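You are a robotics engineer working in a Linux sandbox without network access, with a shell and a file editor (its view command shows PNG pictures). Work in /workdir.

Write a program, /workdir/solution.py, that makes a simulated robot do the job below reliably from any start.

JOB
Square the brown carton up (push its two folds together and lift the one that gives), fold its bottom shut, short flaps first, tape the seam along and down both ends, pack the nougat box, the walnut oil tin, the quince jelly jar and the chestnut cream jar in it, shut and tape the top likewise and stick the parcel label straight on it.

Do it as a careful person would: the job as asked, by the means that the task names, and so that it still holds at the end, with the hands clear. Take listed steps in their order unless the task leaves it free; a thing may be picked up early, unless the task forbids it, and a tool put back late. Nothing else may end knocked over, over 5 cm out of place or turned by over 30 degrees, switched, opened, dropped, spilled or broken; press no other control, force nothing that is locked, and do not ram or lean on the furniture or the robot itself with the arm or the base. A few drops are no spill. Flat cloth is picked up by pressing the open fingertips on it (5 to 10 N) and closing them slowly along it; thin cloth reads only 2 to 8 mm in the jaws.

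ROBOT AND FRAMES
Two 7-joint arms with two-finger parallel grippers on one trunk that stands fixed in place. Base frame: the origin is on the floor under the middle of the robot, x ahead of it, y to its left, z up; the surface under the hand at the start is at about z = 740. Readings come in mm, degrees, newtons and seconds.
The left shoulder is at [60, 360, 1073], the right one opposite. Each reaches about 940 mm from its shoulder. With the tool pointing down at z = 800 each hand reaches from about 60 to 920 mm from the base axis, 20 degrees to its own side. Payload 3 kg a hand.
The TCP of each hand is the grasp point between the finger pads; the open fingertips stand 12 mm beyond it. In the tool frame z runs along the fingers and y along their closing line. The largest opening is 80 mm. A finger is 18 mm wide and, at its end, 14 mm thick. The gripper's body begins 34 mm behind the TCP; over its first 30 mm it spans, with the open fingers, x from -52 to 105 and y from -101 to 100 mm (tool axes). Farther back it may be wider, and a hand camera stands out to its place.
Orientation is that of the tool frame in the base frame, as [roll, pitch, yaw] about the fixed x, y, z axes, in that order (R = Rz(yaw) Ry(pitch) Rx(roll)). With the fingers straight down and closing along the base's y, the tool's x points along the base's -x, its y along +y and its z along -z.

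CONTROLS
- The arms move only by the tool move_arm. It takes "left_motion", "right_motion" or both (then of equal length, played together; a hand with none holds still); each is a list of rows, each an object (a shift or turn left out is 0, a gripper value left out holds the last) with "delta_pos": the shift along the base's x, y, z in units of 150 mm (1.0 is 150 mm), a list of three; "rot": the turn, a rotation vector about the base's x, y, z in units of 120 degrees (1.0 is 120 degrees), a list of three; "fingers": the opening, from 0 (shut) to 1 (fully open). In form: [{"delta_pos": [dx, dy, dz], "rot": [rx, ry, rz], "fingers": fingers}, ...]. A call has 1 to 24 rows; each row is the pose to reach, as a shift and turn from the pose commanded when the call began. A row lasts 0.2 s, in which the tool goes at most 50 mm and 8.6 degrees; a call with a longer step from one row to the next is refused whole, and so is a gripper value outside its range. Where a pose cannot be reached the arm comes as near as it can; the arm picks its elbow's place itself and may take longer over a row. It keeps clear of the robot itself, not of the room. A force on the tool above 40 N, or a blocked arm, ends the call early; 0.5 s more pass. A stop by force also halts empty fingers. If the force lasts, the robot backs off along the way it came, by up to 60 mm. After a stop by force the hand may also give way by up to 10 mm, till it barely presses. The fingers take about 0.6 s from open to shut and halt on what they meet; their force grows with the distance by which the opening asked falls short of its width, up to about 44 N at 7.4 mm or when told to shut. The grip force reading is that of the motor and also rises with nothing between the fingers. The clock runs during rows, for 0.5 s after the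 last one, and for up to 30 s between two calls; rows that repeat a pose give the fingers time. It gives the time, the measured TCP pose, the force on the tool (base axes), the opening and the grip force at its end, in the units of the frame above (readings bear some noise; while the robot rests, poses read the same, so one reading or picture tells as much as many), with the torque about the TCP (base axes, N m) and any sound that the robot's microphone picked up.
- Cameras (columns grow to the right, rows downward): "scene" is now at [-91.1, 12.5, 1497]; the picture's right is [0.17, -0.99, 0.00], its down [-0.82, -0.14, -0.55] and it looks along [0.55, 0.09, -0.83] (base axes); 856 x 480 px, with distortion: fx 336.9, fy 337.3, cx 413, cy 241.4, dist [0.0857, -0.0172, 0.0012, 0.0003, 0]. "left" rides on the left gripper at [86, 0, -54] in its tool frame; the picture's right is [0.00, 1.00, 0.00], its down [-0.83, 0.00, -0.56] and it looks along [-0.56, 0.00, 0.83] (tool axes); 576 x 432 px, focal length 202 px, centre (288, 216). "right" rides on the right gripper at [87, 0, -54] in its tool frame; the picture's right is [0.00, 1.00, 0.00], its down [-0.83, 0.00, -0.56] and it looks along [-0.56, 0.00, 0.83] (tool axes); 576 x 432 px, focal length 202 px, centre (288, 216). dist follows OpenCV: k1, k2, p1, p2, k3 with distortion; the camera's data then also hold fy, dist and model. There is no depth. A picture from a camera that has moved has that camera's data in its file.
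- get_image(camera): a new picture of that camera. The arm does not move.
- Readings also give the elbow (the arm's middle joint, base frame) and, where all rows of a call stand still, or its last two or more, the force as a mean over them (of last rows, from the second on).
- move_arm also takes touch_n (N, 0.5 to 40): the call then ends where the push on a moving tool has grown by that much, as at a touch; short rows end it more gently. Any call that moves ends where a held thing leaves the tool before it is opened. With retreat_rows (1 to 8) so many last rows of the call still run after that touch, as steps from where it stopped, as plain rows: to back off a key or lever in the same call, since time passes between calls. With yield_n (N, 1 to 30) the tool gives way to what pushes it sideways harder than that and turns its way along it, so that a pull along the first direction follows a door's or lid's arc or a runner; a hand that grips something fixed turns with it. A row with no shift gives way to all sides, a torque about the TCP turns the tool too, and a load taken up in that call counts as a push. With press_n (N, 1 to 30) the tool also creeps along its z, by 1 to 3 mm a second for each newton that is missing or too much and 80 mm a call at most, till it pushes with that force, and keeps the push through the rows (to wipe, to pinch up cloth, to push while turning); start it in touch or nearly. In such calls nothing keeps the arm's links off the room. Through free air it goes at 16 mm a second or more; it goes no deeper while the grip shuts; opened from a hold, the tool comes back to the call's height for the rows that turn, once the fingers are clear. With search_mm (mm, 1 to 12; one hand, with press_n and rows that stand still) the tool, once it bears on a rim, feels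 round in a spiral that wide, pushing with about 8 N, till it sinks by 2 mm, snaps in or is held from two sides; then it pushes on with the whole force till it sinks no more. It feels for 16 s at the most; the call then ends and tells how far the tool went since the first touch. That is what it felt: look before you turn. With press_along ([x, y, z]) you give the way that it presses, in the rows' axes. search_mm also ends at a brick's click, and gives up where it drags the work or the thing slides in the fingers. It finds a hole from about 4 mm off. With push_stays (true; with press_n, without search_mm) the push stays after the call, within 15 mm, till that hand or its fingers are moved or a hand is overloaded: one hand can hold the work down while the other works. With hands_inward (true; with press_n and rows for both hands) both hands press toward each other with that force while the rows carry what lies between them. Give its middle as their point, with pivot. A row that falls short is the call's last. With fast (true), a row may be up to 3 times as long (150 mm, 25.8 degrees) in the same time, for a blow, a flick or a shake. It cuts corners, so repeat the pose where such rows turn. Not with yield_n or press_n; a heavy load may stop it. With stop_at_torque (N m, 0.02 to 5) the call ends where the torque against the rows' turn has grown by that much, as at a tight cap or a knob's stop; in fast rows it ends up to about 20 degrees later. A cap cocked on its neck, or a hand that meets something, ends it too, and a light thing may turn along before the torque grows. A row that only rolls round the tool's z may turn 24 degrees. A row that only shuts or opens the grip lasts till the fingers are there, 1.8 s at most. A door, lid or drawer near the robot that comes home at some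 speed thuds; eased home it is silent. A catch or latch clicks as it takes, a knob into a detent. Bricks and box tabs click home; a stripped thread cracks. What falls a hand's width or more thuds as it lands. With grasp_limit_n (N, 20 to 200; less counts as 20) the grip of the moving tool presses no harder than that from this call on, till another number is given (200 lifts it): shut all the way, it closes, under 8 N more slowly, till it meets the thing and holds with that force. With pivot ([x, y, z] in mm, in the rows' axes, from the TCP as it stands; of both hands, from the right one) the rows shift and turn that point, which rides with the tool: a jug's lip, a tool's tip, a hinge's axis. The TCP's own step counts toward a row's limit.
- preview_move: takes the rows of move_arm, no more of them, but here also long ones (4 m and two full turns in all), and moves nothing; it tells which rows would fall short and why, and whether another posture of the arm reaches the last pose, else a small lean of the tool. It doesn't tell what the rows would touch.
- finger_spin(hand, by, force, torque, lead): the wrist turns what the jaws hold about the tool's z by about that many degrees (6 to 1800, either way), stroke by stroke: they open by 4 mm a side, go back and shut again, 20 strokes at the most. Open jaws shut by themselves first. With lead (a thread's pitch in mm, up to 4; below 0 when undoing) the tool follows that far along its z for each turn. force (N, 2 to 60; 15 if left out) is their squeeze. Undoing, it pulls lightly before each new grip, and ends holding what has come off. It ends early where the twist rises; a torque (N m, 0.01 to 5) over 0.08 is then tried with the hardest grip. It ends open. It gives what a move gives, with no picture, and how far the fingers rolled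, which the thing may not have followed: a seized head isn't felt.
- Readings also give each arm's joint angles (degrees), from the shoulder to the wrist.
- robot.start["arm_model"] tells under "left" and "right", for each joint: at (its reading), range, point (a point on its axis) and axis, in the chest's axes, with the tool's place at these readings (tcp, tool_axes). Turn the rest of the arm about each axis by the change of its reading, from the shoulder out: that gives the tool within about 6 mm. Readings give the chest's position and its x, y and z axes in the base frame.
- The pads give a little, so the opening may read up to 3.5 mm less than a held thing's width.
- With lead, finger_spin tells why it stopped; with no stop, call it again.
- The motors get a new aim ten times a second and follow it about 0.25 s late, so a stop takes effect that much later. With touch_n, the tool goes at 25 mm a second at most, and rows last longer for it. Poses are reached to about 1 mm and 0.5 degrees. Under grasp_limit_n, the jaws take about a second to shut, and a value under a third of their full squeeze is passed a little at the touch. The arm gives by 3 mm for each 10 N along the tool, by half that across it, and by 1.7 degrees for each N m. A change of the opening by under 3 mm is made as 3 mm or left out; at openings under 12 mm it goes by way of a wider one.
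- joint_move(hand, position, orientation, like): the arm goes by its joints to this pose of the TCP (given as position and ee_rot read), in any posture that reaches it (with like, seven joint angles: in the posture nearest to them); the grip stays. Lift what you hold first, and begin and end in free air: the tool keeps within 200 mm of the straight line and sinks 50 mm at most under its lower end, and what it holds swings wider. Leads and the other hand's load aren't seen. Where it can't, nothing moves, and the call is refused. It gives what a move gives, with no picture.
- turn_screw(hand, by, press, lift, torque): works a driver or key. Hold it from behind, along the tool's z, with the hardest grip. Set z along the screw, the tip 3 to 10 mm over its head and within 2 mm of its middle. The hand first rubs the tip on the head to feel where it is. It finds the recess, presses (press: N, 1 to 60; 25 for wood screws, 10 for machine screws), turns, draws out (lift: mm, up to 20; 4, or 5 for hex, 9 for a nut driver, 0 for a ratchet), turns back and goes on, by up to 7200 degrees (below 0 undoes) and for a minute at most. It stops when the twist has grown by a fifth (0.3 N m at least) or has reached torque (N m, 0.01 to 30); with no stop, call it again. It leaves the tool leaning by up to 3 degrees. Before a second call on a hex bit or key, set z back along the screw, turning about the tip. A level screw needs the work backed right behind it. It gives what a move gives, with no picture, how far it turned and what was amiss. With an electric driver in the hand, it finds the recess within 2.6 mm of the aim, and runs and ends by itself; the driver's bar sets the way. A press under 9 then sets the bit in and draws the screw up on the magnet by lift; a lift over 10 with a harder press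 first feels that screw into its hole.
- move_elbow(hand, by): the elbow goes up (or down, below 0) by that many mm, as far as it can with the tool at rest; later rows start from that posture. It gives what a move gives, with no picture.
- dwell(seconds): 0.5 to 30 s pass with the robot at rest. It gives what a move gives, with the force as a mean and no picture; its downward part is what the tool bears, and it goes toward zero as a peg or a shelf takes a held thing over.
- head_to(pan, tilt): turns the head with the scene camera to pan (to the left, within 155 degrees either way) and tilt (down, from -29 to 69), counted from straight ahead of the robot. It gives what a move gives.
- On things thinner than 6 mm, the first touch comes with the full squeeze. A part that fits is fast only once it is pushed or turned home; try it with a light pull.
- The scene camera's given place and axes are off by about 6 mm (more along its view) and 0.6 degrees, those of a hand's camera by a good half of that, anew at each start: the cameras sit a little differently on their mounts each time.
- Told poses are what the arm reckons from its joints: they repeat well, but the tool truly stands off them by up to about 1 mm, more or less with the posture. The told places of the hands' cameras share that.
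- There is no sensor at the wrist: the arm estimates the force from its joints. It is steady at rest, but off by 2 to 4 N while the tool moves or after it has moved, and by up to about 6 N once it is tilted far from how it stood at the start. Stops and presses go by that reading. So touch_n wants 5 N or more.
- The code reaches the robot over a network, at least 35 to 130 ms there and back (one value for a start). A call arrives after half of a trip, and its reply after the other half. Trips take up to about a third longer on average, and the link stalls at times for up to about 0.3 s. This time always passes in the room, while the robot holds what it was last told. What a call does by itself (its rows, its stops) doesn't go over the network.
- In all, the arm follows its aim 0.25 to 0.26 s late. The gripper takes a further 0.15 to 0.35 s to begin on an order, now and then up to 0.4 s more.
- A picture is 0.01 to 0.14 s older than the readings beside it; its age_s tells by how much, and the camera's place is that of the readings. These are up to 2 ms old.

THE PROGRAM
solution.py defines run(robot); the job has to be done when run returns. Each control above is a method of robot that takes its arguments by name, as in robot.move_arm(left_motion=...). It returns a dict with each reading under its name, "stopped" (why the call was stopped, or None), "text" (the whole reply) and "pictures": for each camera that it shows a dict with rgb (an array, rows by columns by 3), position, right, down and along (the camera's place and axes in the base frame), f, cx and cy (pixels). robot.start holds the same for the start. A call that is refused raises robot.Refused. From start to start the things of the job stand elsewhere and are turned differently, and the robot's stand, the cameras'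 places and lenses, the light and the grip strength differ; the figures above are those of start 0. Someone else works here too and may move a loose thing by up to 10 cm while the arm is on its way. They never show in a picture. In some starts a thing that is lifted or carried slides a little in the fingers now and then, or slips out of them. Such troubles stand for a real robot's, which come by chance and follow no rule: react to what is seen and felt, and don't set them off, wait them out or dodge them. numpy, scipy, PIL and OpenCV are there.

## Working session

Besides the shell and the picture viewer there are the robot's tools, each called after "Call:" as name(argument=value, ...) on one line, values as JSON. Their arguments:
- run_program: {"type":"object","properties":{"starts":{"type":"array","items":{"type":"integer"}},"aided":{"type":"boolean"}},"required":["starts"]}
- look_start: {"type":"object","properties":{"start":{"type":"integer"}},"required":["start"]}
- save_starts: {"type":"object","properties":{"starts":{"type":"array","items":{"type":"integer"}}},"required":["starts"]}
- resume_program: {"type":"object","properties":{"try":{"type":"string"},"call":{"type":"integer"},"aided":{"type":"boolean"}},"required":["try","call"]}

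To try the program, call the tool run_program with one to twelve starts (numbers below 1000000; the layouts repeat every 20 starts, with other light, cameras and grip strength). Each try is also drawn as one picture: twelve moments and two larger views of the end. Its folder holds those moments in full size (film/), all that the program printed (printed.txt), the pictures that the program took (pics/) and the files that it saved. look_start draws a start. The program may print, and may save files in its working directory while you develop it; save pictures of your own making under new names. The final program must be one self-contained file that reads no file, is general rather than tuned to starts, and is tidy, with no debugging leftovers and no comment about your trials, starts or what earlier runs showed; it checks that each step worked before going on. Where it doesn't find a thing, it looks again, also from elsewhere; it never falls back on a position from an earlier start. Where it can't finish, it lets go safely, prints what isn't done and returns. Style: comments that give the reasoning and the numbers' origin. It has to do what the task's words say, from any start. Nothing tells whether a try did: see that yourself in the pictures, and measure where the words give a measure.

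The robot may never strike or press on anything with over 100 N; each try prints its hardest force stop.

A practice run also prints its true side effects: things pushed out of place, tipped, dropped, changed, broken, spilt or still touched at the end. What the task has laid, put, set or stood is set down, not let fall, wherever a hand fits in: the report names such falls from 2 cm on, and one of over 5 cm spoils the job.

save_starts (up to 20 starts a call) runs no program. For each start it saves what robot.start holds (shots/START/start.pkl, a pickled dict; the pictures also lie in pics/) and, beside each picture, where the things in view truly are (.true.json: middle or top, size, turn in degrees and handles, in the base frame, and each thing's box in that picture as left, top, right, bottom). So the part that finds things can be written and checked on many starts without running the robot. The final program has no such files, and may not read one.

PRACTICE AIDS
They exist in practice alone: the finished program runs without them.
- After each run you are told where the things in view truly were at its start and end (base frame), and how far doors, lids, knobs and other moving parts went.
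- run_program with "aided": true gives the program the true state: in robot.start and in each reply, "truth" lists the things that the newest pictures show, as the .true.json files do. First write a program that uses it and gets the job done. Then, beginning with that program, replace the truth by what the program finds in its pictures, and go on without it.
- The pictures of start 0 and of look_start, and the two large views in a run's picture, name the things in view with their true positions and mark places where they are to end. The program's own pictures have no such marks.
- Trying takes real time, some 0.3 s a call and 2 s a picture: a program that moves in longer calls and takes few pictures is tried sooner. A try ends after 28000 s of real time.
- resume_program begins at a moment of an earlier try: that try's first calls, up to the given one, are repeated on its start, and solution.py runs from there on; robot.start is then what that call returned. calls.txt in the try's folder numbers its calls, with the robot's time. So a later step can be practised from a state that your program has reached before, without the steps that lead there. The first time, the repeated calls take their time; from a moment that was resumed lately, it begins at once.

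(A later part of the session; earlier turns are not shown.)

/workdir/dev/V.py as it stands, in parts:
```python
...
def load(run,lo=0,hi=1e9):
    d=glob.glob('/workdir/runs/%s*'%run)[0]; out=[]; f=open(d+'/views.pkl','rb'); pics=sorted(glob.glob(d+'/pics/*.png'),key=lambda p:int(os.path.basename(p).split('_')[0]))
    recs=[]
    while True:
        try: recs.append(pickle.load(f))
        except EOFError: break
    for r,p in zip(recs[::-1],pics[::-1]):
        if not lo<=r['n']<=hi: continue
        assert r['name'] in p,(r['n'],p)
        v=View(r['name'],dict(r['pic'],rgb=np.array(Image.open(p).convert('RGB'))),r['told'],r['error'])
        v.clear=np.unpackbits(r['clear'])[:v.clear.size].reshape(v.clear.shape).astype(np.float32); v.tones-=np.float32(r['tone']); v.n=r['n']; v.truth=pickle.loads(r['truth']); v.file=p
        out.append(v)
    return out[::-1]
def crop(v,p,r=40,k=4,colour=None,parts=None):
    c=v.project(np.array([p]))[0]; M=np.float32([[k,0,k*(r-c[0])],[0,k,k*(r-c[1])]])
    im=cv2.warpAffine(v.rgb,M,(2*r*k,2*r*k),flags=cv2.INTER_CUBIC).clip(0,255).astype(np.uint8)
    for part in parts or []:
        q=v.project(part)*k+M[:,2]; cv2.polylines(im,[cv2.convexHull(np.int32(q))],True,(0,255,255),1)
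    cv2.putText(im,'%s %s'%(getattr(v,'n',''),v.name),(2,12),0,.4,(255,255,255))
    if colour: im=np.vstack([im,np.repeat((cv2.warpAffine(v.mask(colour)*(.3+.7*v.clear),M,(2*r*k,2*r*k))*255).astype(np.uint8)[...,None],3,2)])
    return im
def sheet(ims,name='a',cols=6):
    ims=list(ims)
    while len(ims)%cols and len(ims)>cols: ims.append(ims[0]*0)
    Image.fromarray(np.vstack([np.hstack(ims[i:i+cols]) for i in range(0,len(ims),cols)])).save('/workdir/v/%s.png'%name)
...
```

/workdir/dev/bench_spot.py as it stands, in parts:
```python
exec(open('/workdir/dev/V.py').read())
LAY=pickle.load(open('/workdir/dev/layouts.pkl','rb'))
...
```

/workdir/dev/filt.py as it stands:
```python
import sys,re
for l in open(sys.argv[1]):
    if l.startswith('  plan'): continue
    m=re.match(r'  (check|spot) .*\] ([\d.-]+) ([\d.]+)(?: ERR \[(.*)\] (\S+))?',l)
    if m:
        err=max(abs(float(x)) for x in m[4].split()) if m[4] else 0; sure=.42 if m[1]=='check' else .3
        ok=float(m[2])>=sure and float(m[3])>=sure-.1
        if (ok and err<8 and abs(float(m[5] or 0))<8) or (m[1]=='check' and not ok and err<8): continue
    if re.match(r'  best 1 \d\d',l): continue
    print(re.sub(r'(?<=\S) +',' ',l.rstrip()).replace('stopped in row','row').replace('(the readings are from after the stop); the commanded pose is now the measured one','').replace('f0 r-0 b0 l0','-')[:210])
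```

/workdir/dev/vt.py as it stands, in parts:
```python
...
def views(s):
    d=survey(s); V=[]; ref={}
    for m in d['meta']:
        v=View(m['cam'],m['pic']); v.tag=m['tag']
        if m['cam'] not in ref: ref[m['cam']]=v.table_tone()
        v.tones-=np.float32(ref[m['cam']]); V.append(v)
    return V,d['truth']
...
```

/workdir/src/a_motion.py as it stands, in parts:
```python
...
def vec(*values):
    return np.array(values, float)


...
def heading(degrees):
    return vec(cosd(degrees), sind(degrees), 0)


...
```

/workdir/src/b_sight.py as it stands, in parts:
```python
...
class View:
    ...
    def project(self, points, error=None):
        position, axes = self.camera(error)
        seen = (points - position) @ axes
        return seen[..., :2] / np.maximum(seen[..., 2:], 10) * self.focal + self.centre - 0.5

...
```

```bash
cd /workdir; for d in runs/086*; do echo $d; stat -c '%y' $d/log.txt; grep -E "^(==|DONE|GAVE)" $d/log.txt | tr '\n' ';' | sed 's/== //g'; echo; done; python3 dev/filt.py runs/086_start1/log.txt | sed -n '/== 3/,$p' | grep -vE "^ (tape|hub|gun in|took|wall|top|hold|carton|best|#[0-9]+ heard)" | sed -E 's/\) f[-0-9].*L \[/) L [/' | cut -c1-120 | head -70
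```

```text
runs/086_start1
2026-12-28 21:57:07.442939474 +0000
0 find everything and make room #0 0s;1 square the carton up #127 165s;2 fold the bottom #227 347s;3 tape the bottom #292 466s;GAVE UP could not tape the seam;
runs/086_start19
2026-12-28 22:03:44.994954004 +0000
0 find everything and make room #0 0s;1 square the carton up #154 226s;2 fold the bottom #246 399s;3 tape the bottom #310 523s;4 turn the carton over #532 991s;5 pack the goods #588 1104s;6 fold the top #852 1667s;7 tape the top #916 1816s;8 stick the label on #1136 2291s;GAVE UP could not stick the label on;
runs/086_start4
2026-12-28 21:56:14.386937535 +0000
0 find everything and make room #0 0s;1 square the carton up #76 111s;2 fold the bottom #168 289s;3 tape the bottom #232 407s;4 turn the carton over #451 807s;5 pack the goods #508 917s;6 fold the top #777 1481s;7 tape the top #841 1634s;GAVE UP could not tape the seam;
== 3 tape the bottom #292 466s
  best 4 11
tape at [ 375.5 -120. 740. ] -40
ACT tape the seam go_on #293
  stroke [ 375.5 -255.8 740. ] -95.92644412249774 55.92644412249774 84.07355587750226
    shift 1 #298 (89.9, [298.0, -247.0, 866.0], -96.0, 90) L [-3. 2. 2.] R [-2. 0. 0.]
    shift 2 #299 (89.9, [298.0, -247.0, 866.0], -96.0, 90) L [ 0. -1. 3.] R [-0. 0. 0.]
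    shift 3 #300 (89.9, [298.0, -247.0, 866.0], -96.0, 90) L [-1. 4. 2.] R [-2. -5. 0.]
    shift 4 #301 (89.9, [311.0, -126.0, 866.0], -96.0, 90) L [0. 5. 1.] R [-1. -5. 0.]
    shift 7 #302 (89.8, [317.0, -163.0, 866.0], -68.0, 90) L [-1. 3. 2.] R [ 0. -4. -2.]
    shift 10 #303 (89.8, [341.0, -191.0, 866.0], -40.0, 90) L [-3. 3. 1.] R [ 1. -2. 0.]
    shift 11 #304 (89.8, [326.0, -179.0, 866.0], -40.0, 90) L [-4. 2. 1.] R [ 3. -2. -0.]
    shift 13 #305 (89.8, [326.0, -179.0, 866.0], -40.0, 90) L [-1. 0. 2.] R [-0. 0. 1.]
  carton [ 376.7 -120.7 -39.6 90.2 48.4 85.5 45.4 76.6] 0.86 0.83 ERR [ 1.2 -0.7] 0.4 0.4 [ 0.2 -1.2 1.4 -10.2]
     #315 (89.8, [326.0, -179.0, 866.0], -40.0, 90) L [-1. 1. 1.] R [-1. 0. -0.]
ACT tape the seam go_on #315
    hold #321 (89.9, [327.0, -179.0, 866.0], -40.0, 90) L [-2. 2. 16.] R [-1. 0. -1.]
  took tape gun 22.0 [0. 0. 1.]
  hub [1.1 1.6 0.7] 0.7
  hub [2. 4.1 2.8] 0.58
    gun in hand: centre err [ 0.9 -0.5 0.3] roller side err -4.1 [-2. -2. -5.]
  wall 120.5
  top 8.0
    gun in hand: centre err [ 0.8 -0.4 0.9] roller side err -2.9 [-1. -2. 2.]
  #359 heard: snap
    tape right [ 8. 10. 14. 32.] 1.0
  carton [ 377.9 -119.5 -40.1 90.1 8. 82.1 55.7 75.6] 0.89 0.69 ERR [ 0.9 -1. ] -0.1 0.2 [-82.3 -7.9 -34.3 -14.4]
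     #383 (89.9, [328.0, -177.0, 866.0], -40.0, 90) L [-2. -1. 2.] R [0. 0. 0.]
ACT tape the seam go_on #383
    hold #389 (89.9, [327.0, -178.0, 866.0], -40.0, 90) L [-5. 6. 13.] R [-0. -0. 0.]
  took tape gun 22.0 [0. 1. 0.]
  hub [1.6 1.2 0.2] 0.66
  hub [2.4 3.9 2.5] 0.57
    gun in hand: centre err [ 0.7 -0.1 0.3] roller side err -6.3 [-3. -2. -4.]
  wall 119.0
  top 8.0
    gun in hand: centre err [ 0.8 -0.5 0.5] roller side err -5.4 [-0. -2. 2.]
  #428 heard: snap
    tape right [ 5. 8. 16. 32.] 1.0
  carton [ 377.9 -119.7 -40.1 90.1 87.1 81.4 57.1 90. ] 0.89 0.72 ERR [ 0.9 -0.7] -0.1 0.3 [ -3.1 -8.5 -33. 0.1]
     #452 (89.8, [328.0, -178.0, 866.0], -40.0, 90) L [-1. 2. 3.] R [-1. -1. 1.]
ACT tape the seam go_on #452
    hold #458 (89.8, [328.0, -178.0, 866.0], -40.0, 90) L [-2. 2. 12.] R [-0. -1. 1.]
  took tape gun 22.0 [1. 1. 1.]
  hub [1. 1. 0.5] 0.69
  hub [1.8 3.5 2.6] 0.59
    gun in hand: centre err [1.2 0. 1. ] roller side err -4.2 [-1. -2. -5.]
  wall 119.0
  top 8.0
    gun in hand: centre err [ 0.9 -0.2 0.6] roller side err -4.6 [-1. -3. 3.]
  #497 heard: snap
    tape right [ 5. 9. 14. 34.] 1.0
  carton [ 377.7 -119.2 -40. 90. 86.7 81.7 56.7 90. ] 0.91 0.73 ERR [ 0.2 -0.9] 0.0 0.2 [ -3.4 -8.1 -33.4 0.2]
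     #521 (89.8, [328.0, -177.0, 866.0], -40.0, 90) L [-0. 0. -0.] R [-1. 0. -0.]
ACT tape the seam go_on #521
    hold #527 (89.8, [328.0, -178.0, 866.0], -40.0, 90) L [ 1. 2. 16.] R [-1. -1. 0.]
  took tape gun 22.0 [ 1. -0. 2.]
  hub [0.3 1.3 0.6] 0.74
  hub [1.1 3.3 2.3] 0.59
    gun in hand: centre err [1.7 0.1 0.8] roller side err -3.2 [-3. -2. -4.]
  wall 122.0
  top 9.5
    gun in hand: centre err [1.8 0. 0.8] roller side err -2.7 [-1. -3. 2.]
  #563 heard: snap
    tape right [ 6. 9. 14. 28.] 1.0
  carton [ 378.6 -119.8 -40. 90.1 85.8 82.2 56.3 90. ] 0.91 0.73 ERR [ 1.1 -0.8] 0.0 0.3 [ -4.3 -7.6 -33.8 0.2]
     #587 (89.8, [328.0, -178.0, 866.0], -40.0, 90) L [-2. 1. 0.] R [-1. -1. -0.]
ACT tape the seam go_on #587
    hold #593 (89.8, [328.0, -178.0, 866.0], -40.0, 90) L [-2. 3. 15.] R [-0. -1. 1.]
  took tape gun 22.0 [0. 1. 1.]
```

```bash
cd /workdir && cat > /tmp/t.py <<'E'
exec(open('/workdir/dev/V.py').read())
V=load('086_start1',360,384)
print([(v.n,v.name) for v in V])
ims=[]
for v in V:
    p=vec(378,-120,917)+heading(-40)*50
    im=crop(v,p,100,2); t=cv2.warpAffine(v.tones[...,1],np.float32([[2,0,2*(100-v.project(np.array([p]))[0][0])],[0,2,2*(100-v.project(np.array([p]))[0][1])]]),(400,400))
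    ims.append(np.vstack([im,np.repeat(np.uint8(np.clip(-t*170,0,255))[...,None],3,2)]))
sheet(ims,cols=4)
E
python3 /tmp/t.py; for s in 19 4; do grep "    tape" runs/086_start$s/log.txt | tr -s ' ' | tr '\n' ';' | sed 's/ tape //g'; echo; done
```

```text
[]
right [36. 38. 40. 43.] 1.0;right [49. 50. 51. 54.] 1.0;scene [-3. -2. -1. 4.] 1.0;left [-1. -1. -0. 1.] 1.0;right [-1. -1. -1. 37.] 0.9;scene [-1. -1. 0. 1.] 1.0;left [-2. -1. -1. 1.] 1.0;right [-2. -1. 0. 21.] 0.8;scene [68. 69. 70. 77.] 1.0;left [54. 56. 57. 62.] 1.0;right [-19. -2. 53. 73.] 0.2;scene [66. 70. 72. 76.] 1.0;left [59. 60. 61. 63.] 1.0;right [-29. 50. 52. 69.] 0.8;right [36. 39. 40. 44.] 1.0;right [49. 51. 52. 55.] 1.0;right [36. 37. 38. 41.] 1.0;right [50. 51. 52. 53.] 1.0;scene [-2. -1. -1. 4.] 1.0;left [-2. -1. -1. 1.] 1.0;right [-2. -1. -1. 2.] 1.0;scene [-3. -1. -1. 1.] 1.0;left [-2. -1. -1. 0.] 1.0;right [-2. -1. -0. 1.] 1.0;scene [67. 68. 70. 74.] 1.0;left [60. 61. 62. 65.] 1.0;right [54. 56. 57. 59.] 1.0;scene [66. 67. 70. 75.] 1.0;left [58. 58. 59. 61.] 1.0;right [52. 53. 54. 60.] 1.0;right [35. 37. 38. 42.] 1.0;right [40. 45. 46. 49.] 1.0;
right [35. 37. 42. 52.] 1.0;right [43. 44. 44. 47.] 1.0;scene [-2. -2. -1. 4.] 1.0;left [-2. -1. 0. 1.] 1.0;right [-1. -1. -1. 17.] 0.9;scene [-4. -1. -1. 1.] 1.0;left [-2. -1. 0. 1.] 1.0;right [-1. -0. 17. 22.] 0.3;scene [66. 66. 68. 71.] 1.0;left [57. 57. 59. 61.] 1.0;right [27. 51. 59. 74.] 0.4;scene [68. 68. 69. 74.] 1.0;left [55. 58. 59. 62.] 1.0;right [-14. 53. 55. 70.] 0.8;right [36. 38. 42. 51.] 1.0;right [42. 43. 44. 47.] 1.0;right [35. 38. 42. 50.] 1.0;right [37. 39. 41. 42.] 1.0;scene [-2. -2. -1. 1.] 1.0;left [-2. -1. -0. 1.] 1.0;right [-2. -1. -1. 0.] 1.0;scene [-1. -1. -0. 1.] 1.0;left [-3. -2. -2. -0.] 1.0;right [-1. -1. -0. 7.] 1.0;scene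 [67. 67. 68. 70.] 1.0;left [58. 60. 60. 63.] 1.0;right [58. 59. 62. 64.] 1.0;scene [65. 66. 67. 70.] 1.0;left [57. 59. 60. 62.] 1.0;right [59. 60. 61. 63.] 1.0;scene [64. 66. 67. 72.] 1.0;left [58. 59. 60. 63.] 1.0;right [58. 59. 61. 66.] 1.0;scene [64. 65. 67. 71.] 1.0;left [57. 59. 61. 63.] 1.0;right [58. 59. 61. 64.] 1.0;scene [65. 66. 68. 71.] 1.0;left [58. 59. 61. 64.] 1.0;right [57. 60. 61. 65.] 1.0;scene [64. 66. 67. 71.] 1.0;left [57. 59. 61. 64.] 1.0;right [59. 61. 62. 66.] 1.0;scene [65. 66. 67. 71.] 1.0;left [55. 58. 60. 61.] 1.0;right [59. 60. 62. 66.] 1.0;Traceback (most recent call last):
  File "/tmp/t.py", line 9, in <module>
    sheet(ims,cols=4)
    ~~~~~^^^^^^^^^^^^
  File "<string>", line 31, in sheet
    return _nx.concatenate(arrs, 0, dtype=dtype, casting=casting)
           ~~~~~~~~~~~~~~~^^^^^^^^^^^^^^^^^^^^^^^^^^^^^^^^^^^^^^^
ValueError: need at least one array to concatenate
```

View /workdir/v/a.png

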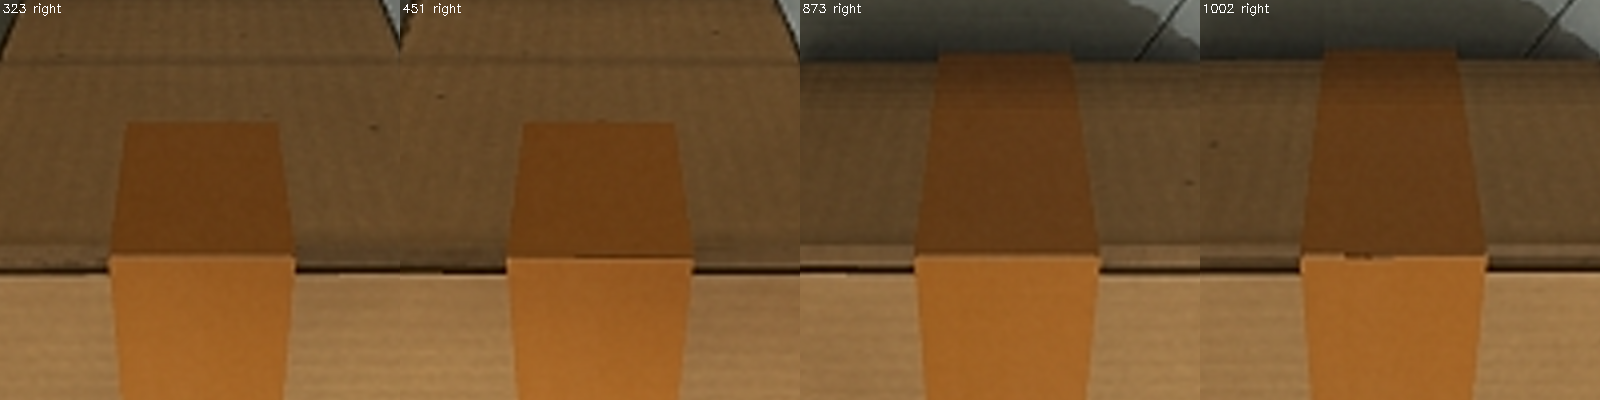

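```bash
cd /workdir && for s in 1 19 4; do ls runs/086_start$s/pics/*.png | wc -l; ls runs/086_start$s/pics/*.png | xargs -n1 basename | sort -n | sed -n '1,5p;$p' | tr '\n' ' '; python3 -c "
import pickle
f=open('runs/086_start$s/views.pkl','rb');r=[]
while 1:
    try:r.append(pickle.load(f))
    except EOFError:break
print(len(r),[(x['n'],x['name']) for x in r[:3]+r[-2:]])"; done; ls runs/086_start1; head -c 400 $(ls runs/086_start1/pics/*.json | tail -1); du -sh runs/086_start1
```

```text
120
000_left.png 000_right.png 000_scene.png 008_scene.png 010_left.png 1049_right.png 117 [(7, 'scene'), (9, 'left'), (11, 'right'), (991, 'left'), (993, 'right')]
174
000_left.png 000_right.png 000_scene.png 010_scene.png 012_left.png 1285_right.png 171 [(8, 'scene'), (10, 'left'), (12, 'right'), (1224, 'left'), (1226, 'right')]
151
000_left.png 000_right.png 000_scene.png 010_scene.png 012_left.png 1073_right.png 148 [(8, 'scene'), (10, 'left'), (12, 'right'), (1027, 'left'), (1029, 'right')]
calls.txt
ck_1.pkl
ck_2.pkl
ck_3.pkl
film
film.png
log.txt
pics
printed.txt
solution.py
views.pkl
{"position": [313.2, -804.7, 855.8], "right": [-0.6725, 0.7401, 0.0009], "down": [0.7307, 0.6637, 0.1599], "along": [0.1178, 0.1082, -0.9872], "f": 201.7, "cx": 288.0, "cy": 216.0, "age_s": 0.024}58M	runs/086_start1
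```

```bash
cd /workdir && sed -i "s|d=glob.glob('/workdir/runs/%s\*'%run)\[0\]|d=sorted(glob.glob('/workdir/runs/%s*'%run))[0]|" dev/V.py && sed -i "s|d=glob.glob('runs/%s\*'%a\[0\])\[0\]|d=sorted(glob.glob('runs/%s*'%a[0]))[0]|" dev/rs && python3 /tmp/t.py
```

```text
[(373, 'right'), (379, 'scene'), (381, 'left'), (383, 'right')]
```

View /workdir/v/a.png

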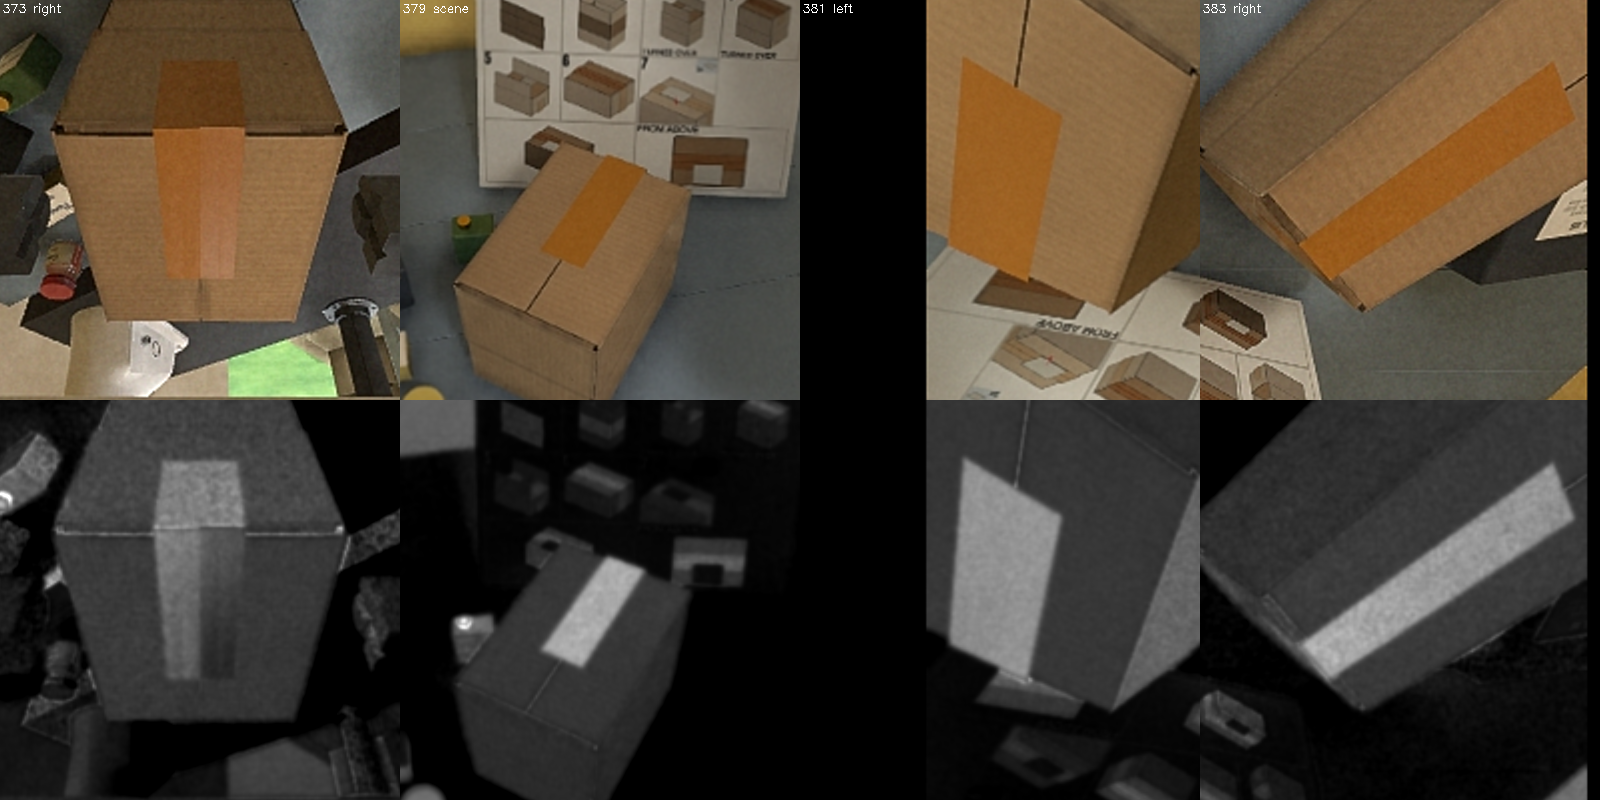

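```bash
cd /workdir && cat > dev/filt.py <<'E'
import sys,re
# prints what is out of the ordinary; -v keeps the traces
V='-v' in sys.argv; act=None
for l in open(sys.argv[1]):
    if l.startswith(('  plan','  stroke','  hub','  edge','calib','station','tape at','    tape')) and not V: continue
    m=re.match(r'  (check|spot) .*\] ([\d.-]+) ([\d.]+)(?: ERR \[(.*)\] (\S+))?',l)
    if m:
        err=max(abs(float(x)) for x in m[4].split()) if m[4] else 0; sure=.42 if m[1]=='check' else .3
        ok=float(m[2])>=sure and float(m[3])>=sure-.1
        if (ok and err<8 and abs(float(m[5] or 0))<8) or (m[1]=='check' and not ok and err<8): continue
    m=re.match(r'  best \d+ (\d+)',l)
    if m and (int(m[1])>4 or int(m[1])==0) and not V: continue
    m=re.match(r'  carton .*\] ([\d.-]+) ([\d.]+)(?: ERR \[(.*)\] (\S+) (\S+) \[(.*)\])?',l)
    if m and not V:
        if min(float(m[1]),float(m[2]))>.65 and (not m[3] or (max(abs(float(x)) for x in m[3].split())<3 and abs(float(m[4]))<1.5 and abs(float(m[5]))<2 and max(abs(float(x)) for x in m[6].split())<16)): continue
    if not V:
        if re.match(r'    .*#\d+ \(.* L \[',l):
            f=[abs(float(x)) for g in re.findall(r'[LR] \[(.*?)\]',l) for x in g.split()]
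            if max(f)<20: continue
        m=re.match(r'    gun in hand.*side err (\S+)',l)
        if m and abs(float(m[1]))<5: continue
        m=re.match(r'  (wall|top) (\S+)',l)
        if m and (115<float(m[2])<124 or 5<float(m[2])<11): continue
        if re.match(r'  (took tape gun 2[12]|#\d+ heard: snap$|pushed|took (quince|chest|waln|noug))',l): continue
        if l.startswith('ACT'):
            a=' '.join(l.split()[1:-2]); print(('%s %s'%(a,l.split()[-1]) if a!=act else l.split()[-1]),end='; '); act=a; continue
    print(re.sub(r'(?<=\S) +',' ',l.rstrip()).replace('stopped in row','row').replace('(the readings are from after the stop); the commanded pose is now the measured one','').replace('f0 r-0 b0 l0','-').replace('.0,',',').replace('.0]',']').replace('. ',' ')[:200])
E
dev/show 086_start19; dev/show 086_start4
```

```text
## runs/086_start19
== 0 find everything and make room #0 0s
  spot nougat box [619.4 193.3 55.7] 0.76 0.69 ERR [-8.6 1.3] -0.3
  spot walnut oil tin [708.3 -12.8 146.3] 0.64 0.71 ERR [-1.7 -1.8] 11.3
  aside walnut oil tin
  carried walnut oil tin [-0 0 1.] [740, 807]
  spot walnut oil tin [657 82.2 288 ] 0.01 0.0 ERR [ -13 -207.8] -28.0
  aside quince jelly jar
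  carried quince jelly jar [ 1 -0 -1.] [740, 802]
  spot quince jelly jar [ 556.6 -110.8 -0.1] 0.03 0.01 ERR [ -6.4 -375.8] 0
  aside chestnut cream jar
  carried chestnut cream jar [ 0 -0 0.] [740, 802]
  spot chestnut cream jar [597.9 144.5 0 ] 0.14 0.14 ERR [ -7.1 -213.5] 0
== 1 square the carton up #154 226s
square the carton up #154;   carton [ 614.9 -300.9 -88.2 2.7 -0.1 1.5 0 0.5] 0.71 0.75 ERR [-0.6 2.1] -0.2 0.7 [-0.1 1.5 0 0.5]
#177;   carton [ 616 -295.6 -88.2 19.2 -4.3 -2.3 -0.1 -0.3] 0.73 0.7 ERR [-0 1.4] -0.2 0.4 [-4.3 -2.3 -0.1 -0.3]
#198;   carton [ 615.3 -253.6 -88.4 71.7 -6.2 -0.3 -0.4 0.2] 0.62 0.75 ERR [-0.7 1.4] -0.4 -0.2 [-6.2 -0.3 -0.4 0.2]
#226;   carton [ 613.2 -228.6 -88.8 90.1 12 0.8 3.5 1 ] 0.74 0.92 ERR [2.2 0.9] 0.2 0.0 [12 0.8 3.5 1 ]
== 2 fold the bottom #246 399s
fold the short flaps #246;   carton [ 610.1 -228.8 -91.8 86.7 -0.7 56.1 1 59.4] 0.89 0.88 ERR [1.4 1.2] 0.2 0.1 [ 0.7 -0.1 2.5 2.9]
fold the long flaps #280;   carton [ 606.5 -222.6 -100.5 89.8 48.5 89.6 45.9 83.9] 0.79 0.88 ERR [1 0.4] -0.5 0.1 [-0.8 2.9 1.7 -3.2]
== 3 tape the bottom #310 523s
tape the seam #311; #333;     gun in hand: centre err [-0.1 0.2 -1.2] roller side err 5.7 [-2 -0 -7.]
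#402;   carton [ 591.9 -162.1 -109.7 89.5 -90.7 84.3 89.7 84.7] 0.75 0.69 ERR [1.4 1.6] 0.3 -0.2 [-180.2 -5.4 -0.3 -5 ]
#422;   carton [ 564.2 -153.7 -19.7 89.8 91.2 83.5 91.3 -93.7] 0.56 0.74 ERR [0.2 1.8] 0.3 0.1 [ 1.2 -6.2 1.8 -183.4]
#442;   carton [ 586.3 -180.9 -59.9 89.3 91.1 84.5 91.6 -9.8] 0.72 0.74 ERR [0.8 1.6] 0.1 -0.4 [ 1.1 -5.2 2.1 -99.5]
#462;     gun in hand: centre err [-1 0.8 -0.1] roller side err 5.0 [-2 -0 -7.]
    gun in hand: centre err [-0.5 0 0.1] roller side err 5.2 [ 0 -1 0.]
== 4 turn the carton over #532 991s
turn the carton over #532;   carton [ 595.6 -228.9 -89.7 89.8 86.9 85.8 86.6 90 ] 0.8 0.92 ERR [1.1 1.1] 0.3 0.1 [-3 -3.9 -2.9 0.3]
#552;   carton [ 609.9 -228.2 -90.2 89.2 -2.1 1.1 1.1 2.1] 0.74 0.7 ERR [-0.1 1.8] -0.2 -0.5 [-91.6 1.1 0.3 2.1]
#570;   carton [ 612.7 -228.8 -90.3 90.4 1.2 -0.5 0.9 -0 ] 0.83 0.88 ERR [0.2 1.5] -0.3 0.7 [ 0.4 -0.5 0.1 -0 ]
== 5 pack the goods #588 1104s
bend the long flaps #588;   carton [ 614.8 -228.4 -90.6 90.5 -51.3 -0 -50.7 -1.6] 0.76 0.76 ERR [1.5 1.1] 0.4 0.8 [-2.3 -0 1.4 -1.4]
pack the nougat box #621;   aside nougat box
  slide [ -28.4 -139.7 0 ]
  MOVED #637 nougat box [628, 192, 756] [600, 52, 756]
  carton [ 614.7 -228.6 -90.6 90.5 -51.5 0.8 -50.4 -1.3] 0.76 0.73 ERR [1.5 0.9] 0.4 0.8 [-2.5 0.8 1.7 -1.1]
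#647;   #656 heard: crack
  carried nougat box [ 0 1 -2.] [744, 779]
    packed nougat box [ -0.2 -32.8 21 ] 180.0 0 [743, 778]
  carton [ 614 -228.2 -90.5 90.2 -53.4 -0.7 -47.7 -2.9] 0.76 0.77 ERR [1.3 1.3] 0.5 0.5 [-4.5 -0.7 4.4 -2.7]
pack the walnut oil tin #671;   aside walnut oil tin
  carried walnut oil tin [ 0 -1 -0.] [740, 807]
  carton [ 614.2 -228.3 -90.7 90.5 -53.6 0.1 -47.9 -2 ] 0.76 0.76 ERR [1.4 1.2] 0.3 0.8 [-4.7 0.1 4.2 -1.8]
  check walnut oil tin [799.9 384.6 288 ] 0.02 0.0 ERR [183.9 332.6] -25.0
#697;   spot walnut oil tin [799.9 384.6 288 ] 0.02 0.0 ERR [183.9 332.6] -25.0
  carried walnut oil tin [-2 2 0.] [744, 812]
    packed walnut oil tin [ 0.1 44.8 37 ] 179.0 0 [744, 811]
  carton [ 614.5 -228.5 -90.6 90.2 -51.8 0.2 -51.2 -0.7] 0.74 0.74 ERR [1.2 1 ] 0.4 0.5 [-2.9 0.2 1 -0.5]
pack the quince jelly jar #721;   aside quince jelly jar
  carried quince jelly jar [ 0 -0 1.] [740, 803]
  carton [ 614.2 -228.4 -90.6 90.4 -51.2 0.6 -50.4 -1.5] 0.74 0.75 ERR [0.9 1.1] 0.4 0.7 [-2.3 0.6 1.8 -1.3]
  check quince jelly jar [485 279.2 -0.2] 0.06 0.17 ERR [-135 227.2] 0
#745;   spot quince jelly jar [485 279.2 -0.2] 0.06 0.17 ERR [-135 227.2] 0
  carried quince jelly jar [-2 -4 11.] [756, 818]
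    packed quince jelly jar [-54.5 5.2 39 ] -175.0 1 [747, 810]
  carton [ 614.7 -228.5 -90.6 90.3 -51.9 0.5 -50.5 -1.3] 0.73 0.74 ERR [1.7 1 ] 0.4 0.6 [-2.9 0.5 1.7 -1.1]
pack the chestnut cream jar #769;   aside chestnut cream jar
  carried chestnut cream jar [-2 -1 -0.] [740, 802]
  carton [ 614.6 -228.1 -90.6 90.3 -51.5 -0 -50.1 -1.5] 0.73 0.73 ERR [1.6 1.4] 0.4 0.6 [-2.5 -0 2.1 -1.3]
  check chestnut cream jar [568.5 437.5 0 ] 0.16 0.17 ERR [-51.5 386.5] 0
#795;   spot chestnut cream jar [568.5 437.5 0 ] 0.16 0.17 ERR [-51.5 386.5] 0
  carried chestnut cream jar [-2 6 14.] [754, 817]
    packed chestnut cream jar [51.9 2 38 ] 84.0 0 [747, 810]
  carton [ 614.5 -228.1 -90.6 90.3 -51.8 0.4 -50.2 -1.7] 0.73 0.76 ERR [1.5 1.4] 0.4 0.6 [-2.8 0.4 2 -1.5]
bend the long flaps #820;   carton [ 614.2 -228.1 -90.5 90.6 -17.3 0.4 -25.4 -1 ] 0.75 0.87 ERR [0.5 1.1] -0.5 0.9 [ 0.2 0.4 -1.1 -0.8]
== 6 fold the top #852 1667s
fold the short flaps #852;   carton [ 614.2 -228.1 -90.4 90.6 -17.3 60.8 -25.8 67.7] 0.78 0.89 ERR [0.5 1.2] -0.4 0.9 [ 0.2 4.3 -1.6 11.1]
fold the long flaps #885;   carton [ 613.4 -227.9 -90.9 90.5 45.9 87.5 38.9 91.4] 0.84 0.93 ERR [0.9 1.3] 0.1 0.9 [0.2 0.7 1 5.1]
== 7 tape the top #916 1816s
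tape the seam #917;   carton [ 619 -166.8 -60.6 90.3 42.4 88.7 37.7 92.1] 0.76 0.86 ERR [0.7 1.4] 0.4 0.7 [0.3 2.2 1.3 6.2]
#939;   MOVED #962 red tape gun [753, -404, 889] [744, -388, 888]
  carton [ 618.6 -167.6 -60.7 90.6 89.2 91.3 90.5 89.9] 0.82 0.84 ERR [0.1 0.6] 0.3 1.0 [-0.6 1.6 0.5 0.2]
#1006;   carton [ 582.3 -155.7 -104.2 90.4 -94.8 83.2 92.1 88.5] 0.75 0.63 ERR [-0.2 0.8] -0.2 0.8 [-184.6 -6.5 2.1 -1.2]
#1026;   carton [ 619.6 -169.3 -19.7 90.5 92.1 90.8 91.3 -83.2] 0.65 0.7 ERR [0.6 1.4] 0.3 0.9 [ 2.1 1.1 1.5 -172.9]
#1046;   carton [ 584.5 -184.2 -55.9 90.1 91.7 92.4 92.1 82.8] 0.7 0.77 ERR [0 1.3] 0.1 0.5 [ 1.7 2.7 2.3 -6.9]
#1066;   MOVED #1089 red tape gun [737, -410, 889] [726, -396, 888]
  carton [ 584.5 -184.3 -55.9 89.7 85.1 90 88.1 90.7] 0.76 0.72 ERR [0 1.2] 0.1 0.1 [-4.8 0.3 -1.7 1 ]
== 8 stick the label on #1136 2291s
  label [ 9.1 95.3 0 ] 30.0 0.02
stick the label on #1136;     label pinched [739, 149, 824] -97.0 0 [815, 832] [ 2 -1 4.]
    label drawn [640, 160, 836] -97.0 42 [807, 866] [ 1 -2 -2.]
  refused
  refused
  refused
  refused
  refused
  refused
  refused
  refused
  refused
  refused
  refused
TROUBLE stick the label on the left arm finds no way to this step
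  carton [ 584.4 -183.8 -55.8 89.7 84.6 89.8 88.4 90.7] 0.77 0.73 ERR [-0.1 1.7] 0.2 0.1 [-5.3 0.1 -1.4 1 ]
  check label feeder [766.6 133.6 -93 ] 0.33 0.1 ERR [ 4.9 -11.9] 4.0
  label [-60.9 -50.5 0 ] -6.0 0.05
#1160;   spot label feeder [ 790.6 180.1 -108.2] 0.3 0.39 ERR [28.9 34.6] -11.2
    label pinched [697, 288, 740] -25.0 180 [740, 741] [-5 3 -2.]
  #1174 STOP row 5 (left hand): the held thing left the tool; the commanded pose is now the measured one
TROUBLE stick the label on row 5 (left hand): the held thing left the tool; the commanded pose is now the measured one
  carton [ 584.5 -184 -55.7 89.7 84.8 89.9 88.1 89.9] 0.77 0.73 ERR [0 1.5] 0.3 0.1 [-5.1 0.2 -1.7 0.2]
  check label feeder [ 775.1 149.1 -100 ] 0.4 0.0 ERR [8.3 1.2] -1.0
  label [ 6.6 94.8 0 ] -3.0 0.02
#1186;   spot label feeder [ 762.7 149.1 -100 ] 0.35 0.0 ERR [-4.1 1.2] -1.0
  spot label feeder [ 730.4 230.7 -114.4] 0.24 0.15 ERR [-36.3 82.8] -15.4
  spot label feeder [767.9 145.5 -99.2] 0.34 0.01 ERR [ 1.1 -2.4] -0.2
  spot label feeder [ 765.1 147.8 -100 ] 0.31 0.0 ERR [-1.6 -0.1] -1.0
  spot label feeder [ 774 155.9 -103.5] 0.38 0.02 ERR [7.3 8 ] -4.5
TROUBLE stick the label on the label feeder is nowhere to be seen
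  carton [ 584.3 -184.2 -55.7 89.7 84.7 89.4 88.1 89.4] 0.77 0.74 ERR [-0.2 1.3] 0.3 0.1 [-5.2 -0.3 -1.7 -0.3]
  label [ 7.2 92 0 ] 3.0 0.02
GAVE UP could not stick the label on
## runs/086_start4
== 0 find everything and make room #0 0s
== 1 square the carton up #76 111s
square the carton up #76;   carton [ 476.6 -313.9 -88.9 2.4 3.5 -2 2.1 1 ] 0.92 0.97 ERR [0.1 0.1] 0.1 0.4 [ 3.5 -2 2.1 1 ]
#99;   carton [ 477.1 -310 -89 19.6 2.5 0.2 0.3 1.7] 0.88 0.93 ERR [1.6 0 ] -0.0 0.2 [2.5 0.2 0.3 1.7]
#120;   carton [ 477.5 -269.1 -89 72.6 1.6 1 0.3 0.6] 0.84 0.93 ERR [ 1.8 -0.6] -0.0 0.3 [1.6 1 0.3 0.6]
#148;   carton [ 485 -250.7 -89.7 89.8 12 1.5 2.1 -1.4] 0.74 0.88 ERR [ 2 -0.9] 0.3 0.2 [12 1.5 2.1 -1.4]
== 2 fold the bottom #168 289s
fold the short flaps #168;   carton [ 482.8 -252.1 -90.7 87 -3.2 79.2 0.3 57 ] 0.87 0.89 ERR [ 2.1 -0.1] -0.7 0.4 [-2.1 22.8 1.8 0.6]
fold the long flaps #202;   carton [ 481.5 -243.6 -98.6 91.1 47.2 91 46.2 86.8] 0.81 0.79 ERR [ 3.5 -0.1] -0.6 0.9 [-2.4 3.9 2.4 0.2]
== 3 tape the bottom #232 407s
tape the seam #233;   carton [ 483 -171.2 -60.3 90.9 48.7 92 45.4 85 ] 0.81 0.73 ERR [ 1.5 -0.9] -0.3 0.7 [-0 5 1.7 -1.6]
#255;   carton [ 483.6 -170.7 -60.2 90.5 87.2 82.3 86.4 90 ] 0.81 0.73 ERR [ 1.1 -1.2] -0.2 0.6 [-2.8 -7.4 -3.6 0.3]
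#322;   carton [ 451 -157.1 -108.5 89.5 58 84.9 91 63.9] 0.81 0.74 ERR [1.5 1.1] 0.5 -0.4 [-32 -4.8 1 -25.8]
#342;   carton [ 461.2 -162 -20 90.1 92.5 83.7 93.2 83.2] 0.81 0.84 ERR [1.7 0 ] -0.0 0.2 [ 2.5 -6 3.2 -6.5]
#362;   carton [ 452.4 -187.9 -59.9 90.5 92.2 73.5 91.6 80 ] 0.85 0.81 ERR [ 1.9 -0.4] 0.1 0.6 [ 2.2 -16.2 1.6 -9.7]
#382;   carton [ 452.8 -188.3 -59.7 90.5 87.4 72.7 86.6 90 ] 0.87 0.75 ERR [ 1.3 -0.8] 0.3 0.6 [ -2.6 -17 -3.4 0.3]
== 4 turn the carton over #451 807s
turn the carton over #451;   carton [ 451 -250.3 -90.2 90.1 80.9 83.6 87.5 90 ] 0.8 0.87 ERR [ 2 -0.3] -0.2 0.3 [-9 -6.1 -2.5 0.3]
#471;   carton [ 481.6 -250.8 -90 90.6 2.8 1.1 -0.6 0.2] 0.86 0.91 ERR [ 1.3 -0.8] -0.0 0.8 [ 1.8 1.1 -1.5 0.2]
#490;   carton [ 484.5 -250.6 -89.7 90.4 -0.9 0.7 2.4 -2.3] 0.74 0.87 ERR [ 2.5 -0.6] 0.3 0.6 [-1.8 0.7 1.5 -2.3]
== 5 pack the goods #508 917s
bend the long flaps #508; TROUBLE bend the long flaps left hand out of reach, approached as far as the arm can: row 2 (row 2: the arm would meet the other arm; short by 7.0 mm and 1.0 degrees)
  carton [ 485.1 -251 -90.1 90.3 -0.3 0.3 -50.7 -2.8] 0.76 0.88 ERR [ 2.1 -0.7] -0.1 0.5 [-1.2 0.7 0.8 -2.8]
#539;   carton [ 485.6 -252.4 -90.3 90.1 -50 0.8 -50.6 -2.5] 0.83 0.88 ERR [ 1.8 -0.9] -0.3 0.3 [-1.1 0.6 0.8 -2.5]
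pack the nougat box #567;   aside nougat box
  aside walnut oil tin
  MOVED #572 walnut oil tin [371, 79, 773] [351, 99, 773]
  MOVED #573 walnut oil tin [351, 99, 773] [335, 116, 773]
  #583 STOP row 1 (right hand): the held thing left the tool; the commanded pose is now the measured one
TROUBLE pack the nougat box row 1 (right hand): the held thing left the tool; the commanded pose is now the measured one
  carton [ 485.8 -252.2 -90.4 90.1 -50 1.1 -51 -2.8] 0.84 0.89 ERR [ 2.1 -0.7] -0.4 0.3 [-1.1 0.9 0.4 -2.8]
#594;   aside nougat box
  slide [ -2.6 -165.4 0 ]
  MOVED #607 nougat box [411, 174, 756] [409, 10, 757]
  carton [ 485.7 -252.1 -90.4 90.1 -49.8 1.1 -50.9 -2.4] 0.84 0.87 ERR [ 2 -0.6] -0.4 0.3 [-0.9 0.9 0.5 -2.4]
#618;   carried nougat box [-3 3 -1.] [745, 779]
    packed nougat box [ 0.1 -30.7 21 ] 179.0 0 [743, 778]
  carton [ 485.8 -252.1 -90.3 90 -50.1 1.1 -50.4 -2.5] 0.83 0.88 ERR [ 2.1 -0.6] -0.3 0.2 [-1.2 0.9 1 -2.5]
pack the walnut oil tin #643;   carried walnut oil tin [-3 2 0.] [745, 812]
    packed walnut oil tin [-0.4 46.2 37 ] 180.0 0 [743, 810]
  carton [ 486.1 -252.1 -90.4 90.1 -49.9 1.2 -51.3 -2.1] 0.82 0.88 ERR [ 2.1 -0.6] -0.4 0.3 [-1.1 1 0.2 -2.1]
pack the quince jelly jar #668;   carried quince jelly jar [-0 -6 15.] [755, 818]
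    packed quince jelly jar [-55.1 1.5 38 ] 154.0 0 [747, 809]
  carton [ 486.1 -252.1 -90.4 90.1 -50 1.3 -51.2 -2.4] 0.79 0.87 ERR [ 2.1 -0.6] -0.4 0.3 [-1.1 1.1 0.3 -2.4]
pack the chestnut cream jar #693;   carried chestnut cream jar [ 1 4 14.] [755, 817]
    packed chestnut cream jar [52.9 2.3 38 ] -100.0 0 [747, 809]
  carton [ 486 -252 -90.4 90.2 -50 1 -50.7 -3.1] 0.79 0.87 ERR [ 2 -0.5] -0.4 0.4 [-1.1 0.8 0.8 -3.1]
bend the long flaps #718; TROUBLE bend the long flaps left hand out of reach, approached as far as the arm can: row 6 (row 6: the arm would meet the other arm; short by 42.0 mm and 2.0 degrees)
  carton [ 485.4 -252.3 -90.4 90.3 -49.8 0.3 -24.6 -2.4] 0.74 0.89 ERR [ 1.4 -0.8] -0.4 0.5 [-0.9 0.3 0.5 -2.4]
#749;   carton [ 486.5 -251.8 -90.6 90.4 -11.8 0.4 -24.4 -2.5] 0.77 0.89 ERR [ 2 -0.3] -0.6 0.6 [-1 0.6 0.7 -2.5]
== 6 fold the top #777 1481s
fold the short flaps #777;   carton [ 486.7 -251.9 -90.6 90.6 -12 88.5 -24.5 95 ] 0.76 0.91 ERR [ 2.2 -0.4] -0.6 0.8 [-1.2 32.2 0.5 38.8]
fold the long flaps #811;   carton [ 486.3 -253.8 -90.6 90.2 45.9 91.3 39.1 90.6] 0.78 0.9 ERR [2.1 0.2] -0.6 0.4 [0.5 4.7 1.4 4.2]
== 7 tape the top #841 1634s
tape the seam #842;   carton [ 485.6 -172.4 -60.7 90.3 42.6 62.3 39.6 89.4] 0.71 0.82 ERR [ 1.6 -0.1] 0.3 0.5 [ -0 -24.1 2 3.3]
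#864;   MOVED #887 red tape gun [620, -408, 889] [611, -392, 889]
  carton [ 485.6 -172.3 -60.7 90.6 89.5 92.1 90.5 91 ] 0.8 0.83 ERR [ 1.6 -0.1] 0.3 0.8 [-0.4 2.3 0.4 1.2]
#933;   carton [ 514.9 -182.3 -104.7 90.5 91 89.4 90.3 90.3] 0.77 0.78 ERR [ 2.4 -0.8] -0.7 0.7 [ 1.1 -0.4 0.2 0.5]
#953;   carton [ 495.1 -172.8 -20.1 90.5 92.9 49.1 50.7 89.4] 0.8 0.76 ERR [2.1 0.2] -0.1 0.7 [ 2.9 -40.6 -39.2 -0.3]
#973; TROUBLE tape the seam neither arm finds a way
  carton [ 495.1 -173.4 -20 90.5 92.4 47.2 50.5 89.4] 0.8 0.78 ERR [ 2.1 -0.4] -0.0 0.7 [ 2.4 -42.5 -39.4 -0.3]
#981; TROUBLE tape the seam neither arm finds a way
  carton [ 495.2 -173 -20 90.5 92.8 47 51.8 89.4] 0.8 0.78 ERR [ 2.2 -0 ] 0.0 0.7 [ 2.8 -42.7 -38.1 -0.3]
#989; TROUBLE tape the seam neither arm finds a way
  carton [ 495 -173.3 -20 90.9 92.3 46.7 45.8 89.4] 0.8 0.77 ERR [ 2 -0.3] 0.0 1.1 [ 2.3 -43 -44.1 -0.3]
#997; TROUBLE tape the seam neither arm finds a way
  carton [ 495.4 -173.1 -20.1 90.3 92.4 47.2 50.6 89.4] 0.79 0.76 ERR [ 2.4 -0.1] -0.1 0.5 [ 2.4 -42.5 -39.3 -0.3]
#1005; TROUBLE tape the seam neither arm finds a way
  carton [ 495.3 -173.1 -20.1 90.6 92.2 47.1 50.4 89.4] 0.8 0.78 ERR [ 2.3 -0.1] -0.1 0.8 [ 2.2 -42.6 -39.5 -0.3]
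#1013; TROUBLE tape the seam neither arm finds a way
  carton [ 495.4 -173.1 -20.1 90.3 87.1 47.9 50.5 89.4] 0.8 0.76 ERR [ 2.4 -0.1] -0.1 0.5 [ -2.9 -41.8 -39.4 -0.3]
#1021; TROUBLE tape the seam neither arm finds a way
  carton [ 495 -173 -20 90.3 92.8 47.4 50.4 89.4] 0.8 0.77 ERR [2 0.] -0.0 0.5 [ 2.8 -42.3 -39.5 -0.3]
GAVE UP could not tape the seam
```

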